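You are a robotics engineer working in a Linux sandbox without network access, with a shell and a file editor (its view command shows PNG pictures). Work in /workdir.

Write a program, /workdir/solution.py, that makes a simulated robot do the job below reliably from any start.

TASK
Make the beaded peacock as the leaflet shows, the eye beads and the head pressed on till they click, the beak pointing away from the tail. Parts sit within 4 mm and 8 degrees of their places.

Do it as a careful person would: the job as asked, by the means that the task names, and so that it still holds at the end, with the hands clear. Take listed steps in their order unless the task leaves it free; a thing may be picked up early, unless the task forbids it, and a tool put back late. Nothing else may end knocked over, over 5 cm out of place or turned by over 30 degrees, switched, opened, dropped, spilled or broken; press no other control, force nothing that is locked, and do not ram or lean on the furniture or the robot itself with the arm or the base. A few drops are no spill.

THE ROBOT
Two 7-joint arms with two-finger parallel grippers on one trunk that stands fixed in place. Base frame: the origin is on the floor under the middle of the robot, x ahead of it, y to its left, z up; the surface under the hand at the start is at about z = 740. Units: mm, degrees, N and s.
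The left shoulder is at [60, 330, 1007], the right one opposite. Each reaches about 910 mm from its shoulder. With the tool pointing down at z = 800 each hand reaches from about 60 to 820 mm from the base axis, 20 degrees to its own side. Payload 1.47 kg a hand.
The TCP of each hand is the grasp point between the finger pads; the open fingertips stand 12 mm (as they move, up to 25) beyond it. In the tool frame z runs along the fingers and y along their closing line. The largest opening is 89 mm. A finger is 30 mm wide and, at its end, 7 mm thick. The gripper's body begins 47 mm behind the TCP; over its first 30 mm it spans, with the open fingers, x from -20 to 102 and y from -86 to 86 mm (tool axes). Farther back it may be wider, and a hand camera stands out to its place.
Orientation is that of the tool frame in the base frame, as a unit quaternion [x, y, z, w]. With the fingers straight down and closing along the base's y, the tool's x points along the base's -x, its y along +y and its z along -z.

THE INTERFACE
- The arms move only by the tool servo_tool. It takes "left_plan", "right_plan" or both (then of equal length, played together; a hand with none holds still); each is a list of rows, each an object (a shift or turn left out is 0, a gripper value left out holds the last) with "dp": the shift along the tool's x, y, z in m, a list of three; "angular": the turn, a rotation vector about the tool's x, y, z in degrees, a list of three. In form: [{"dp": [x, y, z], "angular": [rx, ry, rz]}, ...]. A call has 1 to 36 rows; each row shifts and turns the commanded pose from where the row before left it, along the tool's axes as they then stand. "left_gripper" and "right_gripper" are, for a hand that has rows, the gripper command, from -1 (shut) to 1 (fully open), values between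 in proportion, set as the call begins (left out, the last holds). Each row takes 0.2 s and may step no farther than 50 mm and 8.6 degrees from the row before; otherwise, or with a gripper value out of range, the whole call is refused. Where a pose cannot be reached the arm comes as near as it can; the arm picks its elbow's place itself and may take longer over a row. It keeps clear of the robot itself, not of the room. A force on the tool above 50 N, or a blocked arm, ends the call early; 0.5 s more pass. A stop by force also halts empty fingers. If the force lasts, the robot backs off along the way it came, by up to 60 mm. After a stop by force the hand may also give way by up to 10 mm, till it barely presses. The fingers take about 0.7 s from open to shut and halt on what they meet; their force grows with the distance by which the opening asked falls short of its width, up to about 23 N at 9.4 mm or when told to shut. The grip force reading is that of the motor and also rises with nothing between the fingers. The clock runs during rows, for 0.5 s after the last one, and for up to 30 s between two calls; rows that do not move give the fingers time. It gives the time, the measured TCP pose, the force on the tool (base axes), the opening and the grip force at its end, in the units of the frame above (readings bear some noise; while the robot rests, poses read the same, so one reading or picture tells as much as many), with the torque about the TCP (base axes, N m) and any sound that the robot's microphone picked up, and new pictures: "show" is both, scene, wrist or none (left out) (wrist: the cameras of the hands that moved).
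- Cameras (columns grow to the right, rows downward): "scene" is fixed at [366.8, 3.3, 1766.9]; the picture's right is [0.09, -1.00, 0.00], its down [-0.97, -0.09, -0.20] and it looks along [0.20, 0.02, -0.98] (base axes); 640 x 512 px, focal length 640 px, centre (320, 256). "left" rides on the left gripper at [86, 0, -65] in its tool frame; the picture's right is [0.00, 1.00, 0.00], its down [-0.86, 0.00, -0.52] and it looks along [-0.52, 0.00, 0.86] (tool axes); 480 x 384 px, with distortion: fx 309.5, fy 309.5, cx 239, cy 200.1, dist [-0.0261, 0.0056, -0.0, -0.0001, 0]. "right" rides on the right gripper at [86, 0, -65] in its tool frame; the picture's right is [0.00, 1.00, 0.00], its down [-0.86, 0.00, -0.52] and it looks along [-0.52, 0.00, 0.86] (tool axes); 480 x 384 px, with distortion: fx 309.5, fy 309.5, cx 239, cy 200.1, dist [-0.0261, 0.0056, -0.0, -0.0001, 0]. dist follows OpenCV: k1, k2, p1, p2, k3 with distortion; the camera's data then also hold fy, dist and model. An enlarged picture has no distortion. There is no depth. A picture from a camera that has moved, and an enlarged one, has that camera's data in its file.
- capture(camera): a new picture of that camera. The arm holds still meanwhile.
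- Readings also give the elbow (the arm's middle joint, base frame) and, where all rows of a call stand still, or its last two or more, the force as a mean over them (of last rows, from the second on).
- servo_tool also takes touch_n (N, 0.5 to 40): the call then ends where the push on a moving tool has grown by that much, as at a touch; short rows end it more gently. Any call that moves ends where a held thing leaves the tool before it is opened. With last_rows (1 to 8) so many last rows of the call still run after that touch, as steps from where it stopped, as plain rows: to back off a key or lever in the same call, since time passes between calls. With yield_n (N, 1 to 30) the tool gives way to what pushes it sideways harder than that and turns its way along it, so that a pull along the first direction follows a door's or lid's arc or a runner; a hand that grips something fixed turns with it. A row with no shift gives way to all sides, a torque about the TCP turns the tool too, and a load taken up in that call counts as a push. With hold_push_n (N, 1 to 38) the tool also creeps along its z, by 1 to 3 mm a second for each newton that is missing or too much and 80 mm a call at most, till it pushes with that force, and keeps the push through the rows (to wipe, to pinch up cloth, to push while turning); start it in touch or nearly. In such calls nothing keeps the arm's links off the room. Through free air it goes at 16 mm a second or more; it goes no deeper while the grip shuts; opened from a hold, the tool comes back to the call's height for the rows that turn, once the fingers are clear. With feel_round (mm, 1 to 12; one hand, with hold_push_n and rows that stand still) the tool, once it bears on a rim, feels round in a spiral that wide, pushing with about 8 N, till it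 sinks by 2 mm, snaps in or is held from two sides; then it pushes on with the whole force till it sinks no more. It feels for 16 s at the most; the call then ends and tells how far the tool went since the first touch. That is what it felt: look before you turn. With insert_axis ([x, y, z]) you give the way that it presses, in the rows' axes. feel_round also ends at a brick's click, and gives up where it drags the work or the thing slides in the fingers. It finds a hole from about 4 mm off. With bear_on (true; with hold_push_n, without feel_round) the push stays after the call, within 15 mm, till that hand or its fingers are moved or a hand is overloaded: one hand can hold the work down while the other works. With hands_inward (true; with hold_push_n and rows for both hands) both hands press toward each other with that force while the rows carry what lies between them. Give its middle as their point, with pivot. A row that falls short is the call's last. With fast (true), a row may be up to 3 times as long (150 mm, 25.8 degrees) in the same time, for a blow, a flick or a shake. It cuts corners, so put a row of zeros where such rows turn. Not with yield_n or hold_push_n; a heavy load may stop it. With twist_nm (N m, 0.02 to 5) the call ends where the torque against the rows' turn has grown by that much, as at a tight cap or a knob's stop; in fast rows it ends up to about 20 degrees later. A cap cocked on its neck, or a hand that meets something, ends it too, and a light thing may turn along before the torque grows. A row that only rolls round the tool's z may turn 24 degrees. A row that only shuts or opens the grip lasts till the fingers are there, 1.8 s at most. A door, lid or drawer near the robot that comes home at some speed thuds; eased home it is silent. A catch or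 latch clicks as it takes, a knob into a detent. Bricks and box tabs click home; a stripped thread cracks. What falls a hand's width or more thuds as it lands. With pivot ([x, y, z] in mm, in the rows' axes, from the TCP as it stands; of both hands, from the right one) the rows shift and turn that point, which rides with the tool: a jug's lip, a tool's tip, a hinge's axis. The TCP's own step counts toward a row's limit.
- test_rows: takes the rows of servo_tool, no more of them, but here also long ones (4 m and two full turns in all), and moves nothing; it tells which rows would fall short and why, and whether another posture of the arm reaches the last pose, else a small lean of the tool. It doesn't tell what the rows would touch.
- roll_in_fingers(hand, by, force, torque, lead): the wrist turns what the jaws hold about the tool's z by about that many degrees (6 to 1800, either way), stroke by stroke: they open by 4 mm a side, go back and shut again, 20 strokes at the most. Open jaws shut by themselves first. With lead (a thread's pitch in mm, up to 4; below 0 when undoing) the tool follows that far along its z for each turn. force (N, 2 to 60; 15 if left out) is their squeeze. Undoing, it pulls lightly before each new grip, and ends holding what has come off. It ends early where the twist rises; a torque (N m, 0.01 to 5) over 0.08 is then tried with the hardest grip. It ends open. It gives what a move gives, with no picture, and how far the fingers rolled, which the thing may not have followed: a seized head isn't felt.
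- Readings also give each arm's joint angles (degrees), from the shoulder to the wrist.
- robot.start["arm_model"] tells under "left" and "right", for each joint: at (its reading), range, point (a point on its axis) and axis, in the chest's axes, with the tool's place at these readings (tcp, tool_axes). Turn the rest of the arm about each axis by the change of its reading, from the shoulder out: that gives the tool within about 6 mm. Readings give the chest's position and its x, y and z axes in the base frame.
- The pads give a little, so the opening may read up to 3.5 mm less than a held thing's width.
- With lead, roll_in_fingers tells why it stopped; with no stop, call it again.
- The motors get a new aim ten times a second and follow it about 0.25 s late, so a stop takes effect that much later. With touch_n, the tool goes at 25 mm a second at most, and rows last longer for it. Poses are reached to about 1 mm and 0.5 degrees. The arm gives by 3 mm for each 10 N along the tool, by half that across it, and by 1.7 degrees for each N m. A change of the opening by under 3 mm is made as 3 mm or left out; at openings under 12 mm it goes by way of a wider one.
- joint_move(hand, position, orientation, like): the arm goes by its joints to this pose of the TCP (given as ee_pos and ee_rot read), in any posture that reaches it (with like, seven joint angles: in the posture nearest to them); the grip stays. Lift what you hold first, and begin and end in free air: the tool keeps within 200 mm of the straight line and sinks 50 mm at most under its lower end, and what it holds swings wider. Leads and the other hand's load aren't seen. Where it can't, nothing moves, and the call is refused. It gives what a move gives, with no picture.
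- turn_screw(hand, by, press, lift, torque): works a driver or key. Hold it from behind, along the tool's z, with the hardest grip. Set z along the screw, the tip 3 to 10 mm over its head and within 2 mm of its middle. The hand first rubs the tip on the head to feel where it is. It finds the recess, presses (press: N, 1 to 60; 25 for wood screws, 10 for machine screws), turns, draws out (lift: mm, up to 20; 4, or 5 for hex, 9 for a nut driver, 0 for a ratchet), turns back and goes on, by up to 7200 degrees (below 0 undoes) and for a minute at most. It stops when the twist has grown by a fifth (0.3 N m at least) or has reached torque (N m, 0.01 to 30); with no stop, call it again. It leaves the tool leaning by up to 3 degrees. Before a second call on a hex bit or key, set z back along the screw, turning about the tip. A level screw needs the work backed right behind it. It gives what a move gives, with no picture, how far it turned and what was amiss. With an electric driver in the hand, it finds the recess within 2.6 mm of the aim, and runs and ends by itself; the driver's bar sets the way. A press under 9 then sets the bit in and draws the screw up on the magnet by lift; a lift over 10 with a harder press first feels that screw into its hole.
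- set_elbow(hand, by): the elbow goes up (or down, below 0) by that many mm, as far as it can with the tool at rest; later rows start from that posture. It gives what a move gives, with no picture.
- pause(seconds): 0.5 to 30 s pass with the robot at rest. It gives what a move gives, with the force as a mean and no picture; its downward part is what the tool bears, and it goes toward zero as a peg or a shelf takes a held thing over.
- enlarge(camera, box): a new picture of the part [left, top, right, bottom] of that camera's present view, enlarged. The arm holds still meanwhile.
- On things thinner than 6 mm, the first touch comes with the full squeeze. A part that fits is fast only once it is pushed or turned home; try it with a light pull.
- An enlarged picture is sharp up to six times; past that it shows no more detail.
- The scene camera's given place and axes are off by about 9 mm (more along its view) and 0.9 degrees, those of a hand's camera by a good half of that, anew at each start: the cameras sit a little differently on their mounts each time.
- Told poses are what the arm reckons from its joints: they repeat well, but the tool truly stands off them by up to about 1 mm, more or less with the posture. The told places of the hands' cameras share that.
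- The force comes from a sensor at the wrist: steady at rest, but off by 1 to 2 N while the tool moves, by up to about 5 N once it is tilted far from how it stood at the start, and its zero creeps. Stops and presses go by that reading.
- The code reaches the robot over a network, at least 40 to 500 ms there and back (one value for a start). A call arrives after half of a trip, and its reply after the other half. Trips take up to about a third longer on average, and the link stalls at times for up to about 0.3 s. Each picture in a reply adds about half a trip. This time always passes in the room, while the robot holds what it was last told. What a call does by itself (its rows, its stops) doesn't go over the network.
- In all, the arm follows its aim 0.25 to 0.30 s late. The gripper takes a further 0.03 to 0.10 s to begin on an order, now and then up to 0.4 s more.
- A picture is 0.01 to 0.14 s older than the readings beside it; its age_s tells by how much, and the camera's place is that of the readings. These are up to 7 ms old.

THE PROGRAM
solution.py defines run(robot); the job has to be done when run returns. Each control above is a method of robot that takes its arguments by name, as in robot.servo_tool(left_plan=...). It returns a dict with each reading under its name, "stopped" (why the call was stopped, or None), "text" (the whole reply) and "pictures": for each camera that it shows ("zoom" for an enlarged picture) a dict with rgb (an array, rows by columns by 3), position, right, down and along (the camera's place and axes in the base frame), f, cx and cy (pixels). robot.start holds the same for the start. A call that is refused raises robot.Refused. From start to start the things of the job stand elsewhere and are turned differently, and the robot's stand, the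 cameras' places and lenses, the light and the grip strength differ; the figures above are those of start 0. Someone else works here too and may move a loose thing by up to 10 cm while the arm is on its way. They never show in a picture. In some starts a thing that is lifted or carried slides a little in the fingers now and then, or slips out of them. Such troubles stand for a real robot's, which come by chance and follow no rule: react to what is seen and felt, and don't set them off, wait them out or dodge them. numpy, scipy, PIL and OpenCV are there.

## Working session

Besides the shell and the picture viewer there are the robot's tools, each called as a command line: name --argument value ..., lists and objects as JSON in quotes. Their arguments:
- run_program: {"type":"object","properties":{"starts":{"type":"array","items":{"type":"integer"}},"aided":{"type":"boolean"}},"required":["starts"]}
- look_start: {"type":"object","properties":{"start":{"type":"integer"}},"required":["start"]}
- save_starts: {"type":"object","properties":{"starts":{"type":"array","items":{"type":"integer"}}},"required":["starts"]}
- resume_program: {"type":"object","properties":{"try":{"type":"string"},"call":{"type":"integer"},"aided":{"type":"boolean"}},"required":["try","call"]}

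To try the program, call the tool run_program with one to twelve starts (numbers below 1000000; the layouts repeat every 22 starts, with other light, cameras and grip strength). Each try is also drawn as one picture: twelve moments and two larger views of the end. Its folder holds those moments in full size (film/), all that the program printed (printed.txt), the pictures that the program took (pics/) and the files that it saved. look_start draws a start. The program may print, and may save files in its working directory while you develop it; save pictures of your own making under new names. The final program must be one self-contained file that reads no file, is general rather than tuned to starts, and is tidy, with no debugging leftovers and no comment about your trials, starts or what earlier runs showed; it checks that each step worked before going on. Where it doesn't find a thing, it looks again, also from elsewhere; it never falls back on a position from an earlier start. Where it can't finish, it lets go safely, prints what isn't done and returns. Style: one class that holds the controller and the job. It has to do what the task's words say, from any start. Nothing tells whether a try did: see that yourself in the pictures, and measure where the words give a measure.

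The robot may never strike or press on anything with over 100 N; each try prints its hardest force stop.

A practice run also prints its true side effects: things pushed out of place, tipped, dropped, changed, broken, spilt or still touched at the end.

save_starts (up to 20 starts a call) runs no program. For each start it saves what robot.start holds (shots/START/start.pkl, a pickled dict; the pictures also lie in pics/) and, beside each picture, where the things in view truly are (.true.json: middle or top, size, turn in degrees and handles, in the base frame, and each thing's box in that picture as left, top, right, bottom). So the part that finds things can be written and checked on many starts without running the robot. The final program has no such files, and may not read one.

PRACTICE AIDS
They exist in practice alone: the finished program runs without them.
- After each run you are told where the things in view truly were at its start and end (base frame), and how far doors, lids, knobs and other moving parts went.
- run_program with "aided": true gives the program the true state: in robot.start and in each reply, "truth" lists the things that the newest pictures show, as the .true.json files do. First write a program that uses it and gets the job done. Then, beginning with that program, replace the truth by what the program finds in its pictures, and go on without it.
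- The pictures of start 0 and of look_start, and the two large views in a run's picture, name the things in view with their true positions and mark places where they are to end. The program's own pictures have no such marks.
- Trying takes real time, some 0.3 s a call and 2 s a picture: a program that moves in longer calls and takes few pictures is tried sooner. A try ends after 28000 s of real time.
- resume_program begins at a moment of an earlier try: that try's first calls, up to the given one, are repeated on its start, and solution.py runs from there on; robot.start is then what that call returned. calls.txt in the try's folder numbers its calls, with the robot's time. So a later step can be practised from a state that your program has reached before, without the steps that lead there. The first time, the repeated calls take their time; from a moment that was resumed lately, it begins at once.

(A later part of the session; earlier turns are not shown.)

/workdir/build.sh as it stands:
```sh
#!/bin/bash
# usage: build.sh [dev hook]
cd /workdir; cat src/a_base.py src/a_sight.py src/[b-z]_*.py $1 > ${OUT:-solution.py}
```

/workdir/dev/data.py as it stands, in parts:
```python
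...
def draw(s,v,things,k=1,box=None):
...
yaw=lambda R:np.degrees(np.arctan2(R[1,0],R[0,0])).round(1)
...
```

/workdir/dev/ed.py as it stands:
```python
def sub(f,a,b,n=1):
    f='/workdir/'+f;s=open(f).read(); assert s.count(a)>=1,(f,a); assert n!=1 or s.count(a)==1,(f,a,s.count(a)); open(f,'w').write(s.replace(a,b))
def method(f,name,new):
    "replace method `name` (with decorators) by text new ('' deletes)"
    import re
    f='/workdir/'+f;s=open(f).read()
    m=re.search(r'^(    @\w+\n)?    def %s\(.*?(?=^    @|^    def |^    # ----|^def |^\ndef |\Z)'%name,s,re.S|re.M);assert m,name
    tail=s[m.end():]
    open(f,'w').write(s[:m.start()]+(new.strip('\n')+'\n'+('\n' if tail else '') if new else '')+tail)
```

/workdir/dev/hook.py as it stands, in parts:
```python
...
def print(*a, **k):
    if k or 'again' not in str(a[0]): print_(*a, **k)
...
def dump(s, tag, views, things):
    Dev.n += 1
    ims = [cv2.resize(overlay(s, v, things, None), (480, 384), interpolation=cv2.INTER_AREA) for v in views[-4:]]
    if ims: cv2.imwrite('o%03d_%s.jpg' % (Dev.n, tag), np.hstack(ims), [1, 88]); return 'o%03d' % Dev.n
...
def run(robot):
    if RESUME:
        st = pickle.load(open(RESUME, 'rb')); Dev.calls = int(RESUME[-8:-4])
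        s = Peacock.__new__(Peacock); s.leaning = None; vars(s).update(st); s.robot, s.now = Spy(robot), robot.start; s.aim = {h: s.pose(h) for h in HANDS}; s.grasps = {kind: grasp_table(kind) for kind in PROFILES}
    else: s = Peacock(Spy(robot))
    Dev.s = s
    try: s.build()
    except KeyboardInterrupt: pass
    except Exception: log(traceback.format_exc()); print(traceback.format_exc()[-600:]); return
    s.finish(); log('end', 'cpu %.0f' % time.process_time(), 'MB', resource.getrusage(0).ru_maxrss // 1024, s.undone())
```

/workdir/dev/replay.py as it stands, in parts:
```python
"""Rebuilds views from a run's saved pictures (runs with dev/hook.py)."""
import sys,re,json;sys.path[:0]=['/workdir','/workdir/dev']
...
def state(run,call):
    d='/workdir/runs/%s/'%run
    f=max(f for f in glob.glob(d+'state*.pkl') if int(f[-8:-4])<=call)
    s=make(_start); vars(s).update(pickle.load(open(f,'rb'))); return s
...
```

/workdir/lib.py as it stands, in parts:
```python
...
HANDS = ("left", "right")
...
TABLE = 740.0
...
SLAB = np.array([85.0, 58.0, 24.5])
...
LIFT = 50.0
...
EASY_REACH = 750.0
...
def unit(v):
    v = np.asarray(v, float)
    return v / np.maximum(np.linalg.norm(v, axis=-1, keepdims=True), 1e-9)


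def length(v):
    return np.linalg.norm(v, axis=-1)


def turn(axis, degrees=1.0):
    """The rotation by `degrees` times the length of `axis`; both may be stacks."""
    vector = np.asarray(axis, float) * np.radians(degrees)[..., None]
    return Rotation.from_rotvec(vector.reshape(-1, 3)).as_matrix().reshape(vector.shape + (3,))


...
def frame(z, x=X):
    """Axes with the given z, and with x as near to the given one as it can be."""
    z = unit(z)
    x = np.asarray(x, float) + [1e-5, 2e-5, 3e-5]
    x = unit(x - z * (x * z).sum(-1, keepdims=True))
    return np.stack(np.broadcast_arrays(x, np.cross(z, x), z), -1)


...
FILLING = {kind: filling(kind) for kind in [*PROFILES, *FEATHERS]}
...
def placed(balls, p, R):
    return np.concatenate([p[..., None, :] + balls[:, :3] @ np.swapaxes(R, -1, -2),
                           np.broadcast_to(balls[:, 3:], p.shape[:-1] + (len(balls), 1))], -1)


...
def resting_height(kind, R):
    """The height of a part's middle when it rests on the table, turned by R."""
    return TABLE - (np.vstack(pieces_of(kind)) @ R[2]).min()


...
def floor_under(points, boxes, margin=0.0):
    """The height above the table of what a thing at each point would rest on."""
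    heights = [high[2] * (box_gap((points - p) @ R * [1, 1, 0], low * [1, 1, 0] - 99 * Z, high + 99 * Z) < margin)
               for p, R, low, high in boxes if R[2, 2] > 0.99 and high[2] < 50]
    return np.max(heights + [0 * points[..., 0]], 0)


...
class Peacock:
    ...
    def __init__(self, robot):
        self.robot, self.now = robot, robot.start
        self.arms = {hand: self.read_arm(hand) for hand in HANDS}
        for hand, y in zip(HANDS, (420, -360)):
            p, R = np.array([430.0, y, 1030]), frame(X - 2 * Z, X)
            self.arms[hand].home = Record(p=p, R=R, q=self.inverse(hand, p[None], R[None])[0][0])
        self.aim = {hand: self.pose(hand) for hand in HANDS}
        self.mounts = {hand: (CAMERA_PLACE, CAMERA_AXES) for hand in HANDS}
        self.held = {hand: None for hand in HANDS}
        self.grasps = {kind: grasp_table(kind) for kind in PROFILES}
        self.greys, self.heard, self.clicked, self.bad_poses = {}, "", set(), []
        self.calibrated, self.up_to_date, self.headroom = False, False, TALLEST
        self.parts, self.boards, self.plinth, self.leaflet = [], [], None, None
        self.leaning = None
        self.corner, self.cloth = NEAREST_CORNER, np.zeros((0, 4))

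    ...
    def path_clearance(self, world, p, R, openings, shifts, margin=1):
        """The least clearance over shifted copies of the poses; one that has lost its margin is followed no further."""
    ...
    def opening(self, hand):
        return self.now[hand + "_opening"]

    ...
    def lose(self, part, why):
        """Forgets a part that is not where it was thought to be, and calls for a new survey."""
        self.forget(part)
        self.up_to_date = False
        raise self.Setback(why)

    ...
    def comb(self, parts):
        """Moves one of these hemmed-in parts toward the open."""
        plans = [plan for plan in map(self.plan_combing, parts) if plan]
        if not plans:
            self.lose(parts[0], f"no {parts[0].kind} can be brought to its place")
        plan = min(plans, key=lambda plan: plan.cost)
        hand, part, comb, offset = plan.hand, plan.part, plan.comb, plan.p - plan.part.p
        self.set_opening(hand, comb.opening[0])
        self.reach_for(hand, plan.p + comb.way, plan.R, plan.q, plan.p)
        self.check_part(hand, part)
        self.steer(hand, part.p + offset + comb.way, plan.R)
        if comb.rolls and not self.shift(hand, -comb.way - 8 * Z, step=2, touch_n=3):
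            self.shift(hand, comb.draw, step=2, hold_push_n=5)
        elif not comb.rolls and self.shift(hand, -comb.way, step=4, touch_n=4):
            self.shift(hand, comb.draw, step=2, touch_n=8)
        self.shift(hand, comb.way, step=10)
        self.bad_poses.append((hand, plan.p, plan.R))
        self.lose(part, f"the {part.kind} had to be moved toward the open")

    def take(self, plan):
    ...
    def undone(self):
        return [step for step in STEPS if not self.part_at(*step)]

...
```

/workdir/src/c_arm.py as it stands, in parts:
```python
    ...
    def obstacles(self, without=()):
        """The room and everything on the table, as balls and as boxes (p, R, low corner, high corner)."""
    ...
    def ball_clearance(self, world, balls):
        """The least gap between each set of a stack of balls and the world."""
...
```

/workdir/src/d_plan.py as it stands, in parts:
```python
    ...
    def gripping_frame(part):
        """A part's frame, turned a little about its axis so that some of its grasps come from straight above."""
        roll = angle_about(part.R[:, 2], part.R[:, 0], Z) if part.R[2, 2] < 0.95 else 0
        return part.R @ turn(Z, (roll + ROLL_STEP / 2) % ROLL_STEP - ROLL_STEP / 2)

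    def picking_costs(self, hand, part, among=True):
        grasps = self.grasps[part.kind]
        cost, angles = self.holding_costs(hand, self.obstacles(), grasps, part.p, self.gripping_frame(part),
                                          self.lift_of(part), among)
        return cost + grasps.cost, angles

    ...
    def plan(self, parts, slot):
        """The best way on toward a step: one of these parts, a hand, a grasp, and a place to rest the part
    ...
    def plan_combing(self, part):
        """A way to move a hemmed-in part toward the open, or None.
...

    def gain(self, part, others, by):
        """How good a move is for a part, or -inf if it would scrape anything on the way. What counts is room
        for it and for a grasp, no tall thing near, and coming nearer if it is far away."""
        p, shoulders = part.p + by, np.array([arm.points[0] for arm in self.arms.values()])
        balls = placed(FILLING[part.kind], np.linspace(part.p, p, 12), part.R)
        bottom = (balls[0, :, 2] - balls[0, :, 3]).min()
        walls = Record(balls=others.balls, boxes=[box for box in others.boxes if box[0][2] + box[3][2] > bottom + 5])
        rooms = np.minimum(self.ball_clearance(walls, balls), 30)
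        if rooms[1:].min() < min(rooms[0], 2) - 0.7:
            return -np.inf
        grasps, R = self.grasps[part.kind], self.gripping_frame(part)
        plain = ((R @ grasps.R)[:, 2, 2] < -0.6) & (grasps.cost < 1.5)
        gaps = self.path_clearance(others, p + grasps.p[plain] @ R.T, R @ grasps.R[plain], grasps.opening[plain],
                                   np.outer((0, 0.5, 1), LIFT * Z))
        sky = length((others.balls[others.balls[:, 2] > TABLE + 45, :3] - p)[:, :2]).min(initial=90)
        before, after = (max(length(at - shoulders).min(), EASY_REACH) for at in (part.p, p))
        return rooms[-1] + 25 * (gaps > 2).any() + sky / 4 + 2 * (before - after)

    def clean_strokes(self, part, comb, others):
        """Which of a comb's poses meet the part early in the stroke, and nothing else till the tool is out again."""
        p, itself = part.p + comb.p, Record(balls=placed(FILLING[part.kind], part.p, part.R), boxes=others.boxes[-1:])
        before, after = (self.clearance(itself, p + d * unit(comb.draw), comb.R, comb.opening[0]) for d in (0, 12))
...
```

```bash
cd /workdir && cat > /tmp/t9.py <<'E'
import sys;sys.path[:0]=['/workdir','/workdir/dev']
from replay import *
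rng=np.random.default_rng(int(sys.argv[1]))
files=sorted(f for f in glob.glob('/workdir/runs/02[2567]_start*/state*.pkl') if not('026_start52' in f or '027_start66' in f))
t0=time.time();tally=Counter()
while time.time()-t0<float(sys.argv[2]):
    f=files[rng.integers(len(files))]; run=f.split('/')[-2]
    s=state(run,int(f[-8:-4])); s.bad_poses=[]
    if not s.undone(): continue
    kind,slot=s.undone()[0]
    loose=s.loose(kind)
    if not loose: continue
    part=loose[rng.integers(len(loose))]
    w=s.obstacles([part]); P=s.plinth
    part.R=turn(Z,rng.uniform(0,360))@frame(X,Z)@turn(Z,59.0)
    for _ in range(60):
        part.p=P.p+P.R@np.r_[rng.uniform(-1,1,2)*(SLAB[:2]+60),0]
        part.p[2]=resting_height(kind,part.R)+floor_under(part.p[None]*[1,1,0]+(TABLE+20)*Z,w.boxes)[0]
        if s.ball_clearance(w,placed(FILLING[kind],part.p+2*Z,part.R)[None])[0]>0: break
    else: continue
    tally['all']+=1; out=[];p0=part.p.copy()
    for k in range(7):
        if any(np.isfinite(s.picking_costs(h,part)[0]).any() for h in HANDS): res=k;break
        cb=s.plan_combing(part)
        if not cb: res='none';break
        c=cb.comb; out.append(('roll' if c.rolls else 'rake' if c.opening[0] else 'poke')+str(c.draw[:2].round().astype(int).tolist()))
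        s.bad_poses.append((cb.hand,cb.p,cb.R))
        part.p=part.p+(c.draw/2 if c.rolls else c.draw-5*unit(c.draw))
        part.p[2]=resting_height(kind,part.R)+floor_under(part.p[None]*[1,1,0]+(TABLE+20)*Z,w.boxes)[0]
    else: res='loop'
    tally[res]+=1
    if res in('none','loop') or res>2:
        print(run,f[-8:-4],kind,'local',((p0-P.p)@P.R).round(),(part.R[:,2]@P.R).round(1),'yaw',yaw(P.R),res,*out,flush=True)
        pickle.dump((run,int(f[-8:-4]),[i for i,q in enumerate(s.parts) if q is part][0],p0,part.R),open('/tmp/drop_%s_%s.pkl'%(run,f[-8:-4]),'wb'))
print(tally)
E
(python3 /tmp/t9.py 1 520 > /tmp/o1.txt 2>&1 & python3 /tmp/t9.py 2 520 > /tmp/o2.txt 2>&1; wait); cat /tmp/o1.txt /tmp/o2.txt | cut -c1-230
```

```text
026_start75 0269 navy local [-111.   29.    8.] [ 1.   0.3 -0. ] yaw 170.2 loop poke[7, 27] poke[0, -28] poke[-7, 27] poke[0, -28] poke[0, 28] poke[0, -28] poke[0, 28]
027_start67 0563 eye local [-39. -12.  38.] [-0.9 -0.3  0. ] yaw -63.5 loop poke[20, -20] rake[14, -24] rake[-14, 24] rake[14, -24] rake[-14, 24] rake[14, -24] rake[-14, 24]
022_start28 0393 quill local [56.  5. 30.] [-0.7 -0.7  0. ] yaw 3.0 loop poke[-20, -20] poke[20, 20] poke[-20, -20] poke[20, 20] poke[-20, -20] poke[14, 24] poke[-14, -24]
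022_start31 0254 navy local [-98. -14.   8.] [ 0.4  0.9 -0. ] yaw 170.1 none
022_start31 0159 quill local [-52.  10.  29.] [-0. -1.  0.] yaw 170.1 3 poke[14, -24] poke[-7, 27] poke[0, 48]
026_start51 1109 head local [-65. -19.  33.] [-0.4 -0.9  0. ] yaw 170.1 loop poke[-7, -27] poke[-7, -27] poke[7, 27] poke[-7, -27] poke[7, 27] poke[-7, -27] poke[7, 27]
026_start56 0770 head local [51. 52. 32.] [ 1.  -0.1  0. ] yaw -9.1 none
026_start50 0168 quill local [145.  -6.   5.] [ 0.3  1.  -0. ] yaw 3.1 3 rake[-27, 7] poke[-14, -24] rake[27, -7]
027_start80 0784 head local [-53.  56.  33.] [-0.5  0.9 -0. ] yaw -107.6 loop poke[35, 61] poke[0, 28] rake[28, 0] poke[-24, -14] rake[24, 14] poke[-27, -7] rake[-27, 7]
026_start51 0763 head local [-124.   29.    8.] [ 0.8  0.6 -0. ] yaw 170.1 loop poke[0, 28] poke[0, -48] poke[-7, 27] poke[7, 27] poke[0, -48] poke[-7, 27] poke[14, 24]
027_start74 0362 teal local [-29. -12.  33.] [-0.6  0.8 -0. ] yaw 169.1 loop poke[14, -24] poke[14, -24] poke[-14, 24] poke[14, -24] poke[-14, 24] poke[20, -20] poke[-20, 20]
022_start37 0692 eye local [137.  80.  13.] [0.9 0.3 0. ] yaw -77.1 3 rake[-46, 12] rake[-28, 0] rake[-68, -18]
022_start37 0818 body local [60. 91. 18.] [-0.1 -1.   0. ] yaw -77.3 loop poke[-14, 24] poke[14, -24] poke[-14, 24] poke[14, -24] poke[-14, 24] poke[7, 27] rake[14, 24]
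027_start69 0803 head local [140.   5.   9.] [1.  0.1 0. ] yaw -21.2 3 rake[14, -24] rake[-28, 0] rake[7, -27]
Counter({'all': 180, 0: 141, 1: 15, 2: 10, 'loop': 8, 3: 4, 'none': 2})
022_start37 0847 head local [ 53. -26.  33.] [ 0.4  0.9 -0. ] yaw -77.1 loop poke[28, 0] poke[-24, 14] poke[27, -7] poke[-24, 14] poke[24, -14] poke[-24, 14] poke[24, -14]
027_start80 0810 head local [ 42. -22.  33.] [ 0.4  0.9 -0. ] yaw -107.6 loop poke[20, -20] poke[-27, 7] poke[24, -14] poke[-14, 24] poke[20, -20] poke[-20, 20] poke[20, -20]
025_start53 0855 head local [-82. -94.   9.] [ 0.2  1.  -0. ] yaw 170.2 3 poke[28, 0] rake[-18, 68] rake[-12, 46]
022_start31 0576 body local [-116.  -12.   18.] [-0.6  0.8  0. ] yaw 170.1 3 poke[-12, -46] poke[7, -27] rake[20, -20]
022_start28 0071 quill local [-33. -13.  30.] [-0.8 -0.6  0. ] yaw 3.2 none
025_start53 0475 teal local [-125.  -45.    9.] [ 1.   0.1 -0. ] yaw 170.2 loop poke[-14, -24] poke[-14, -24] poke[0, -28] poke[7, 27] poke[0, -28] poke[-7, 27] poke[0, -28]
027_start74 0136 quill local [46. 11. 30.] [1.  0.1 0. ] yaw 169.1 none poke[48, 0] poke[27, -7] poke[27, -7]
025_start57 0355 quill local [135.  22.   5.] [-0.6 -0.8 -0. ] yaw 45.4 none poke[7, -27]
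022_start23 0688 head local [32. 82.  8.] [-1.   0.1 -0. ] yaw -63.5 4 poke[0, -28] poke[14, -24] poke[35, -61] rake[-28, 0]
027_start80 0604 eye local [-30.  96.  13.] [ 0.6  0.8 -0. ] yaw -107.6 3 poke[18, 68] poke[-24, 42] rake[-46, 12]
026_start51 0829 head local [-47.  36.  33.] [ 0.3  1.  -0. ] yaw 170.1 4 poke[70, 0] poke[0, -28] poke[7, 27] poke[0, -28]
025_start53 0550 eye local [-101.   -1.   14.] [ 0.5  0.9 -0. ] yaw 170.7 loop poke[0, -28] poke[7, 27] poke[-7, -27] poke[7, 27] poke[-7, -27] poke[7, 27] poke[-7, -27]
022_start43 0305 teal local [68. 39. 33.] [1.  0.1 0. ] yaw -21.3 loop poke[-14, -24] poke[7, 27] poke[-7, -27] poke[7, 27] poke[-7, -27] poke[7, 27] poke[0, -28]
025_start46 0665 eye local [-25.   1.  38.] [ 1.  -0.3  0. ] yaw -141.7 loop poke[-42, -24] rake[24, 14] rake[-24, -14] rake[24, 14] rake[-24, -14] rake[24, 14] rake[-24, -14]
022_start28 0937 head local [142. -30.   8.] [ 0.6 -0.8  0. ] yaw 3.2 loop poke[-20, 20] poke[-20, 20] poke[0, -28] poke[0, 28] poke[0, -28] poke[0, 28] poke[0, -28]
025_start65 0233 quill local [12. -3. 30.] [ 0.3 -1.   0. ] yaw -21.5 none poke[0, 28]
027_start67 0238 quill local [71. 77.  5.] [1.  0.1 0. ] yaw -63.4 loop poke[7, -27] poke[-7, 27] poke[7, -27] poke[-7, 27] poke[-20, 20] poke[14, -24] poke[-7, 27]
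Counter({'all': 224, 0: 179, 1: 25, 'loop': 8, 'none': 4, 3: 3, 2: 3, 4: 2})
```

```bash
cd /workdir && cat > /tmp/e7.py <<'E'
import sys;sys.path[:0]=['/workdir/dev']
from ed import *
method('src/d_plan.py','gain','''
    def gain(self, part, others, by):
        """How good a move is for a part, or -inf if it would scrape anything on the way. What counts is room for
        it and for a grasp, no tall thing and no earlier trap near, and coming nearer if it is far away."""
        p, shoulders = part.p + by, np.array([arm.points[0] for arm in self.arms.values()])
        balls = placed(FILLING[part.kind], np.linspace(part.p, p, 12), part.R)
        level, tops = (balls[0, :, 2] - balls[0, :, 3]).min() + 5, others.balls[:, 2] + others.balls[:, 3]
        walls = Record(balls=others.balls[tops > level],
                       boxes=[(at, R, low, high) for at, R, low, high in others.boxes if at[2] + high[2] > level])
        rooms = np.minimum(self.ball_clearance(walls, balls), 30)
        if rooms[1:].min() < min(rooms[0], 2) - 0.7:
            return -np.inf
        grasps, R = self.grasps[part.kind], self.gripping_frame(part)
        plain = ((R @ grasps.R)[:, 2, 2] < -0.6) & (grasps.cost < 1.5)
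        gaps = self.path_clearance(others, p + grasps.p[plain] @ R.T, R @ grasps.R[plain], grasps.opening[plain],
                                   np.outer((0, 0.5, 1), LIFT * Z))
        sky = length((others.balls[tops > TABLE + 45, :3] - p)[:, :2]).min(initial=90)
        trapped = sum(np.exp(-(length(p - trap) / 22) ** 2) for trap in self.traps)
        before, after = (max(length(at - shoulders).min(), EASY_REACH) for at in (part.p, p))
        return rooms[-1] + 25 * (gaps > 2).any() + sky / 4 - 30 * trapped + 2 * (before - after)
''')
sub('src/g_job.py','''        self.bad_poses.append((hand, plan.p, plan.R))
        self.lose(part, f"the {part.kind} had to be moved''','''        self.bad_poses.append((hand, plan.p, plan.R))
        self.traps.append(part.p)
        self.lose(part, f"the {part.kind} had to be moved''')
sub('src/b_init.py','''        self.greys, self.heard, self.clicked, self.bad_poses = {}, "", set(), []
''','''        self.greys, self.heard, self.clicked = {}, "", set()
        self.bad_poses, self.traps = [], []
''')
sub('dev/hook.py','s.leaning = None; vars','s.leaning = None; s.traps = []; vars')
E
python3 /tmp/e7.py; OUT=lib.py ./build.sh; sed -i 's/s.bad_poses.append((cb.hand,cb.p,cb.R))/s.bad_poses.append((cb.hand,cb.p,cb.R));s.traps.append(part.p)/; s/for k in range(7)/for k in range(9)/' /tmp/t9.py
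(python3 /tmp/t9.py 1 500 > /tmp/o1.txt 2>&1 & python3 /tmp/t9.py 2 500 > /tmp/o2.txt 2>&1; wait); cat /tmp/o1.txt /tmp/o2.txt | cut -c1-230
```

```text
026_start75 0269 navy local [-111.   29.    8.] [ 1.   0.3 -0. ] yaw 170.2 loop poke[7, 27] poke[0, -28] poke[-7, 27] poke[7, 27] poke[12, -46] poke[12, -46] rake[-27, 7] rake[-28, 0] rake[27, -7]
022_start31 0254 navy local [-98. -14.   8.] [ 0.4  0.9 -0. ] yaw 170.1 none
026_start51 1109 head local [-65. -19.  33.] [-0.4 -0.9  0. ] yaw 170.1 none rake[27, -7]
026_start51 0297 teal local [-55.   8.  33.] [-0.4  0.9 -0. ] yaw 169.9 none rake[46, -12] poke[7, 27]
026_start56 0770 head local [51. 52. 32.] [ 1.  -0.1  0. ] yaw -9.1 none poke[27, 7]
026_start50 0168 quill local [145.  -6.   5.] [ 0.3  1.  -0. ] yaw 3.1 3 rake[-27, 7] poke[-14, -24] poke[0, -28]
027_start80 0784 head local [-53.  56.  33.] [-0.5  0.9 -0. ] yaw -107.6 none poke[27, -7]
026_start51 0763 head local [-124.   29.    8.] [ 0.8  0.6 -0. ] yaw 170.1 loop poke[0, 28] poke[0, -48] poke[-7, 27] poke[12, 46] poke[0, 28] poke[-7, -27] poke[0, -70] poke[-7, 27] poke[14, 24]
027_start74 0362 teal local [-29. -12.  33.] [-0.6  0.8 -0. ] yaw 169.1 6 poke[14, -24] poke[14, -24] poke[0, -28] poke[20, -20] rake[-70, 0] rake[-68, -18]
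022_start37 0692 eye local [137.  80.  13.] [0.9 0.3 0. ] yaw -77.1 3 rake[-46, 12] rake[-28, 0] rake[-68, -18]
022_start37 0818 body local [60. 91. 18.] [-0.1 -1.   0. ] yaw -77.3 3 poke[-14, 24] poke[7, 27] rake[14, 24]
027_start69 0803 head local [140.   5.   9.] [1.  0.1 0. ] yaw -21.2 3 rake[14, -24] rake[-28, 0] rake[12, -46]
Counter({'all': 180, 0: 141, 1: 18, 2: 9, 'none': 5, 3: 4, 'loop': 2, 6: 1})
026_start54 0559 eye local [-45.   3.  38.] [-1.  -0.1 -0. ] yaw -116.2 3 poke[-61, 35] rake[12, 46] rake[-46, -12]
025_start53 0855 head local [-82. -94.   9.] [ 0.2  1.  -0. ] yaw 170.2 3 poke[28, 0] rake[-18, 68] rake[-12, 46]
022_start31 0576 body local [-116.  -12.   18.] [-0.6  0.8  0. ] yaw 170.1 3 poke[-12, -46] poke[7, -27] rake[20, -20]
022_start28 0071 quill local [-33. -13.  30.] [-0.8 -0.6  0. ] yaw 3.2 none
025_start53 0475 teal local [-125.  -45.    9.] [ 1.   0.1 -0. ] yaw 170.2 5 poke[-14, -24] poke[-14, -24] poke[0, -28] poke[20, 20] poke[-7, -27]
027_start74 0136 quill local [46. 11. 30.] [1.  0.1 0. ] yaw 169.1 none poke[48, 0] poke[27, -7] poke[27, -7] poke[27, -7] poke[-27, 7] poke[27, -7] poke[-27, 7] poke[68, -18]
025_start57 0355 quill local [135.  22.   5.] [-0.6 -0.8 -0. ] yaw 45.4 none poke[7, -27]
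022_start23 0688 head local [32. 82.  8.] [-1.   0.1 -0. ] yaw -63.5 4 poke[0, -28] poke[14, -24] poke[35, -61] rake[-28, 0]
027_start80 0604 eye local [-30.  96.  13.] [ 0.6  0.8 -0. ] yaw -107.6 3 poke[18, 68] poke[-24, 42] rake[-46, 12]
026_start51 0829 head local [-47.  36.  33.] [ 0.3  1.  -0. ] yaw 170.1 4 poke[70, 0] poke[0, -28] poke[14, 24] poke[0, -28]
025_start53 0550 eye local [-101.   -1.   14.] [ 0.5  0.9 -0. ] yaw 170.7 5 poke[0, -28] poke[7, 27] poke[-7, -27] poke[7, 27] poke[12, -46]
022_start43 0305 teal local [68. 39. 33.] [1.  0.1 0. ] yaw -21.3 none poke[24, -42] poke[14, 24]
026_start51 0234 navy local [-65.  -5.  33.] [ 0.5  0.9 -0. ] yaw 170.0 none rake[27, -7]
025_start46 0665 eye local [-25.   1.  38.] [ 1.  -0.3  0. ] yaw -141.7 loop poke[-42, -24] rake[24, 14] rake[-24, -14] rake[24, 14] rake[-24, -14] rake[24, 14] poke[20, 20] poke[68, 18] rake[49, -49]
022_start28 0937 head local [142. -30.   8.] [ 0.6 -0.8  0. ] yaw 3.2 6 poke[-20, 20] poke[-20, 20] poke[0, -28] poke[0, 48] poke[0, 28] poke[0, 28]
025_start65 0233 quill local [12. -3. 30.] [ 0.3 -1.   0. ] yaw -21.5 loop poke[0, 28] poke[0, 28] poke[0, -28] poke[0, 28] poke[0, -28] poke[0, 28] poke[0, -28] poke[0, 28] poke[0, -28]
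Counter({'all': 188, 0: 149, 1: 20, 'none': 5, 3: 4, 2: 3, 5: 2, 4: 2, 'loop': 2, 6: 1})
```

```bash
cd /workdir && grep REFUSED runs/027_start66/log.txt | cut -c1-330; sed -n 682,688p runs/027_start66/calls.txt; sed -i 's#^RESUME = .*#RESUME = "/workdir/runs/027_start66/state0686.pkl"#; s/^ENDWISE = .*/ENDWISE = []/; s/^STOP_AT = .*/STOP_AT = "body"/' dev/hook.py; ./build.sh dev/hook.py
```

```text
 148   347 REFUSED joint_move {'position': [489.0, 226.4, 965.1], 'like': [8.0, -23.9, 7.7, 159.3, 9.3, 4.6, 4.2]} left [10.4, 20.2, -2.8, 131.6, 13.2, -18.9, -5.4] it found no way there; nothing moved
682 1464.5 s servo_tool
683 1466.3 s servo_tool
684 1466.8 s enlarge
685 1467.5 s enlarge
686 1473.6 s joint_move
687 1476.3 s joint_move
688 1478.2 s servo_tool
```

```bash
cd /workdir && cat dev/hook.py | head -60 && ls runs | tail -20
```

```text
import resource, pickle, time, traceback, os
np.set_printoptions(precision=1, suppress=True, linewidth=200)
cv2.setNumThreads(1)
RESUME = "/workdir/runs/027_start66/state0686.pkl"
STOP_AT = "body"
SOFT = []
UNSETTLE = []
CROOKED = []
MOVED = []
DUMP = []
ROLL = []
ENDWISE = []
print_ = print
def print(*a, **k):
    if k or 'again' not in str(a[0]): print_(*a, **k)
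class Dev:
    calls = 0; s = None; n = 0; truth = {}
    f = open('log.txt', 'w')
def log(*a): print('%4d %5.0f' % (Dev.calls, Dev.s.now['t'] if Dev.s else 0), *a, file=Dev.f, flush=True)
def r1(x): return np.round(x, 1).tolist()
class Spy:
    def __init__(s, robot): s.r = robot; s.start = robot.start; s.Refused = robot.Refused
    def __getattr__(s, name):
        def call(**k):
            Dev.calls += 1
            try: r = getattr(s.r, name)(**k)
            except s.Refused as e:
                log('REFUSED', name, {a: r1(b) for a, b in k.items() if a in ('position', 'like')}, k.get('hand'), r1(Dev.s.joints(k['hand'])) if 'hand' in k else '', e); raise
            if r.get('stopped') and ('touch_n' not in k or 'touch' not in r['stopped']): log('STOPPED', name, r['stopped'])
            if r.get('heard'): log('HEARD', r['heard'])
            if Dev.trace and name == 'servo_tool':
                h = 'left' if 'left_plan' in k else 'right'
                Dev.trace(h, r, k)
            return r
        return call
Dev.trace = None
def overlay(s, v, things, centre, size=340):
    im = np.ascontiguousarray(np.clip(v.image * 130, 0, 255).astype(np.uint8)[..., ::-1])
    w = s.obstacles(things); w.balls = np.vstack([w.balls[w.balls[:, 3] > 1]] + [placed(FILLING[t.kind], t.p, t.R) for t in things if t.kind in FILLING]); w.boxes = [b for b in w.boxes if b[3][2] < 50] + v.blocks
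    for t in things:
        P, ways, off, noise, st = s.edges_of(v, t, w, 1.2)
        for a, o, n, q in zip(project(v, P)[0], off, noise, st):
            cv2.circle(im, tuple(np.round(a * 16).astype(int)), 10, (0, 255, 0) if q > 0 and abs(o) < 2.5 * n else (0, 255, 255) if q > 0 else (0, 0, 255), -1, cv2.LINE_AA, 4)
    return im
def dump(s, tag, views, things):
    Dev.n += 1
    ims = [cv2.resize(overlay(s, v, things, None), (480, 384), interpolation=cv2.INTER_AREA) for v in views[-4:]]
    if ims: cv2.imwrite('o%03d_%s.jpg' % (Dev.n, tag), np.hstack(ims), [1, 88]); return 'o%03d' % Dev.n
def wrap(name):
    def deco(f):
        old = getattr(Peacock, name)
        setattr(Peacock, name, lambda s, *a, **k: f(lambda: old(s, *a, **k), s, *a, **k))
    return deco
@wrap('fit')
def _(go, s, views, things, *a, **k): Dev.views, Dev.things = views, things; return go()
@wrap('survey')
def _(go, s):
    log('survey')
025_start48
025_start53
025_start57
025_start65
026_start50
026_start51
026_start52
026_start54
026_start56
026_start60
026_start63
026_start75
027_start66
027_start67
027_start69
027_start71
027_start74
027_start77
027_start80
027_start82
```

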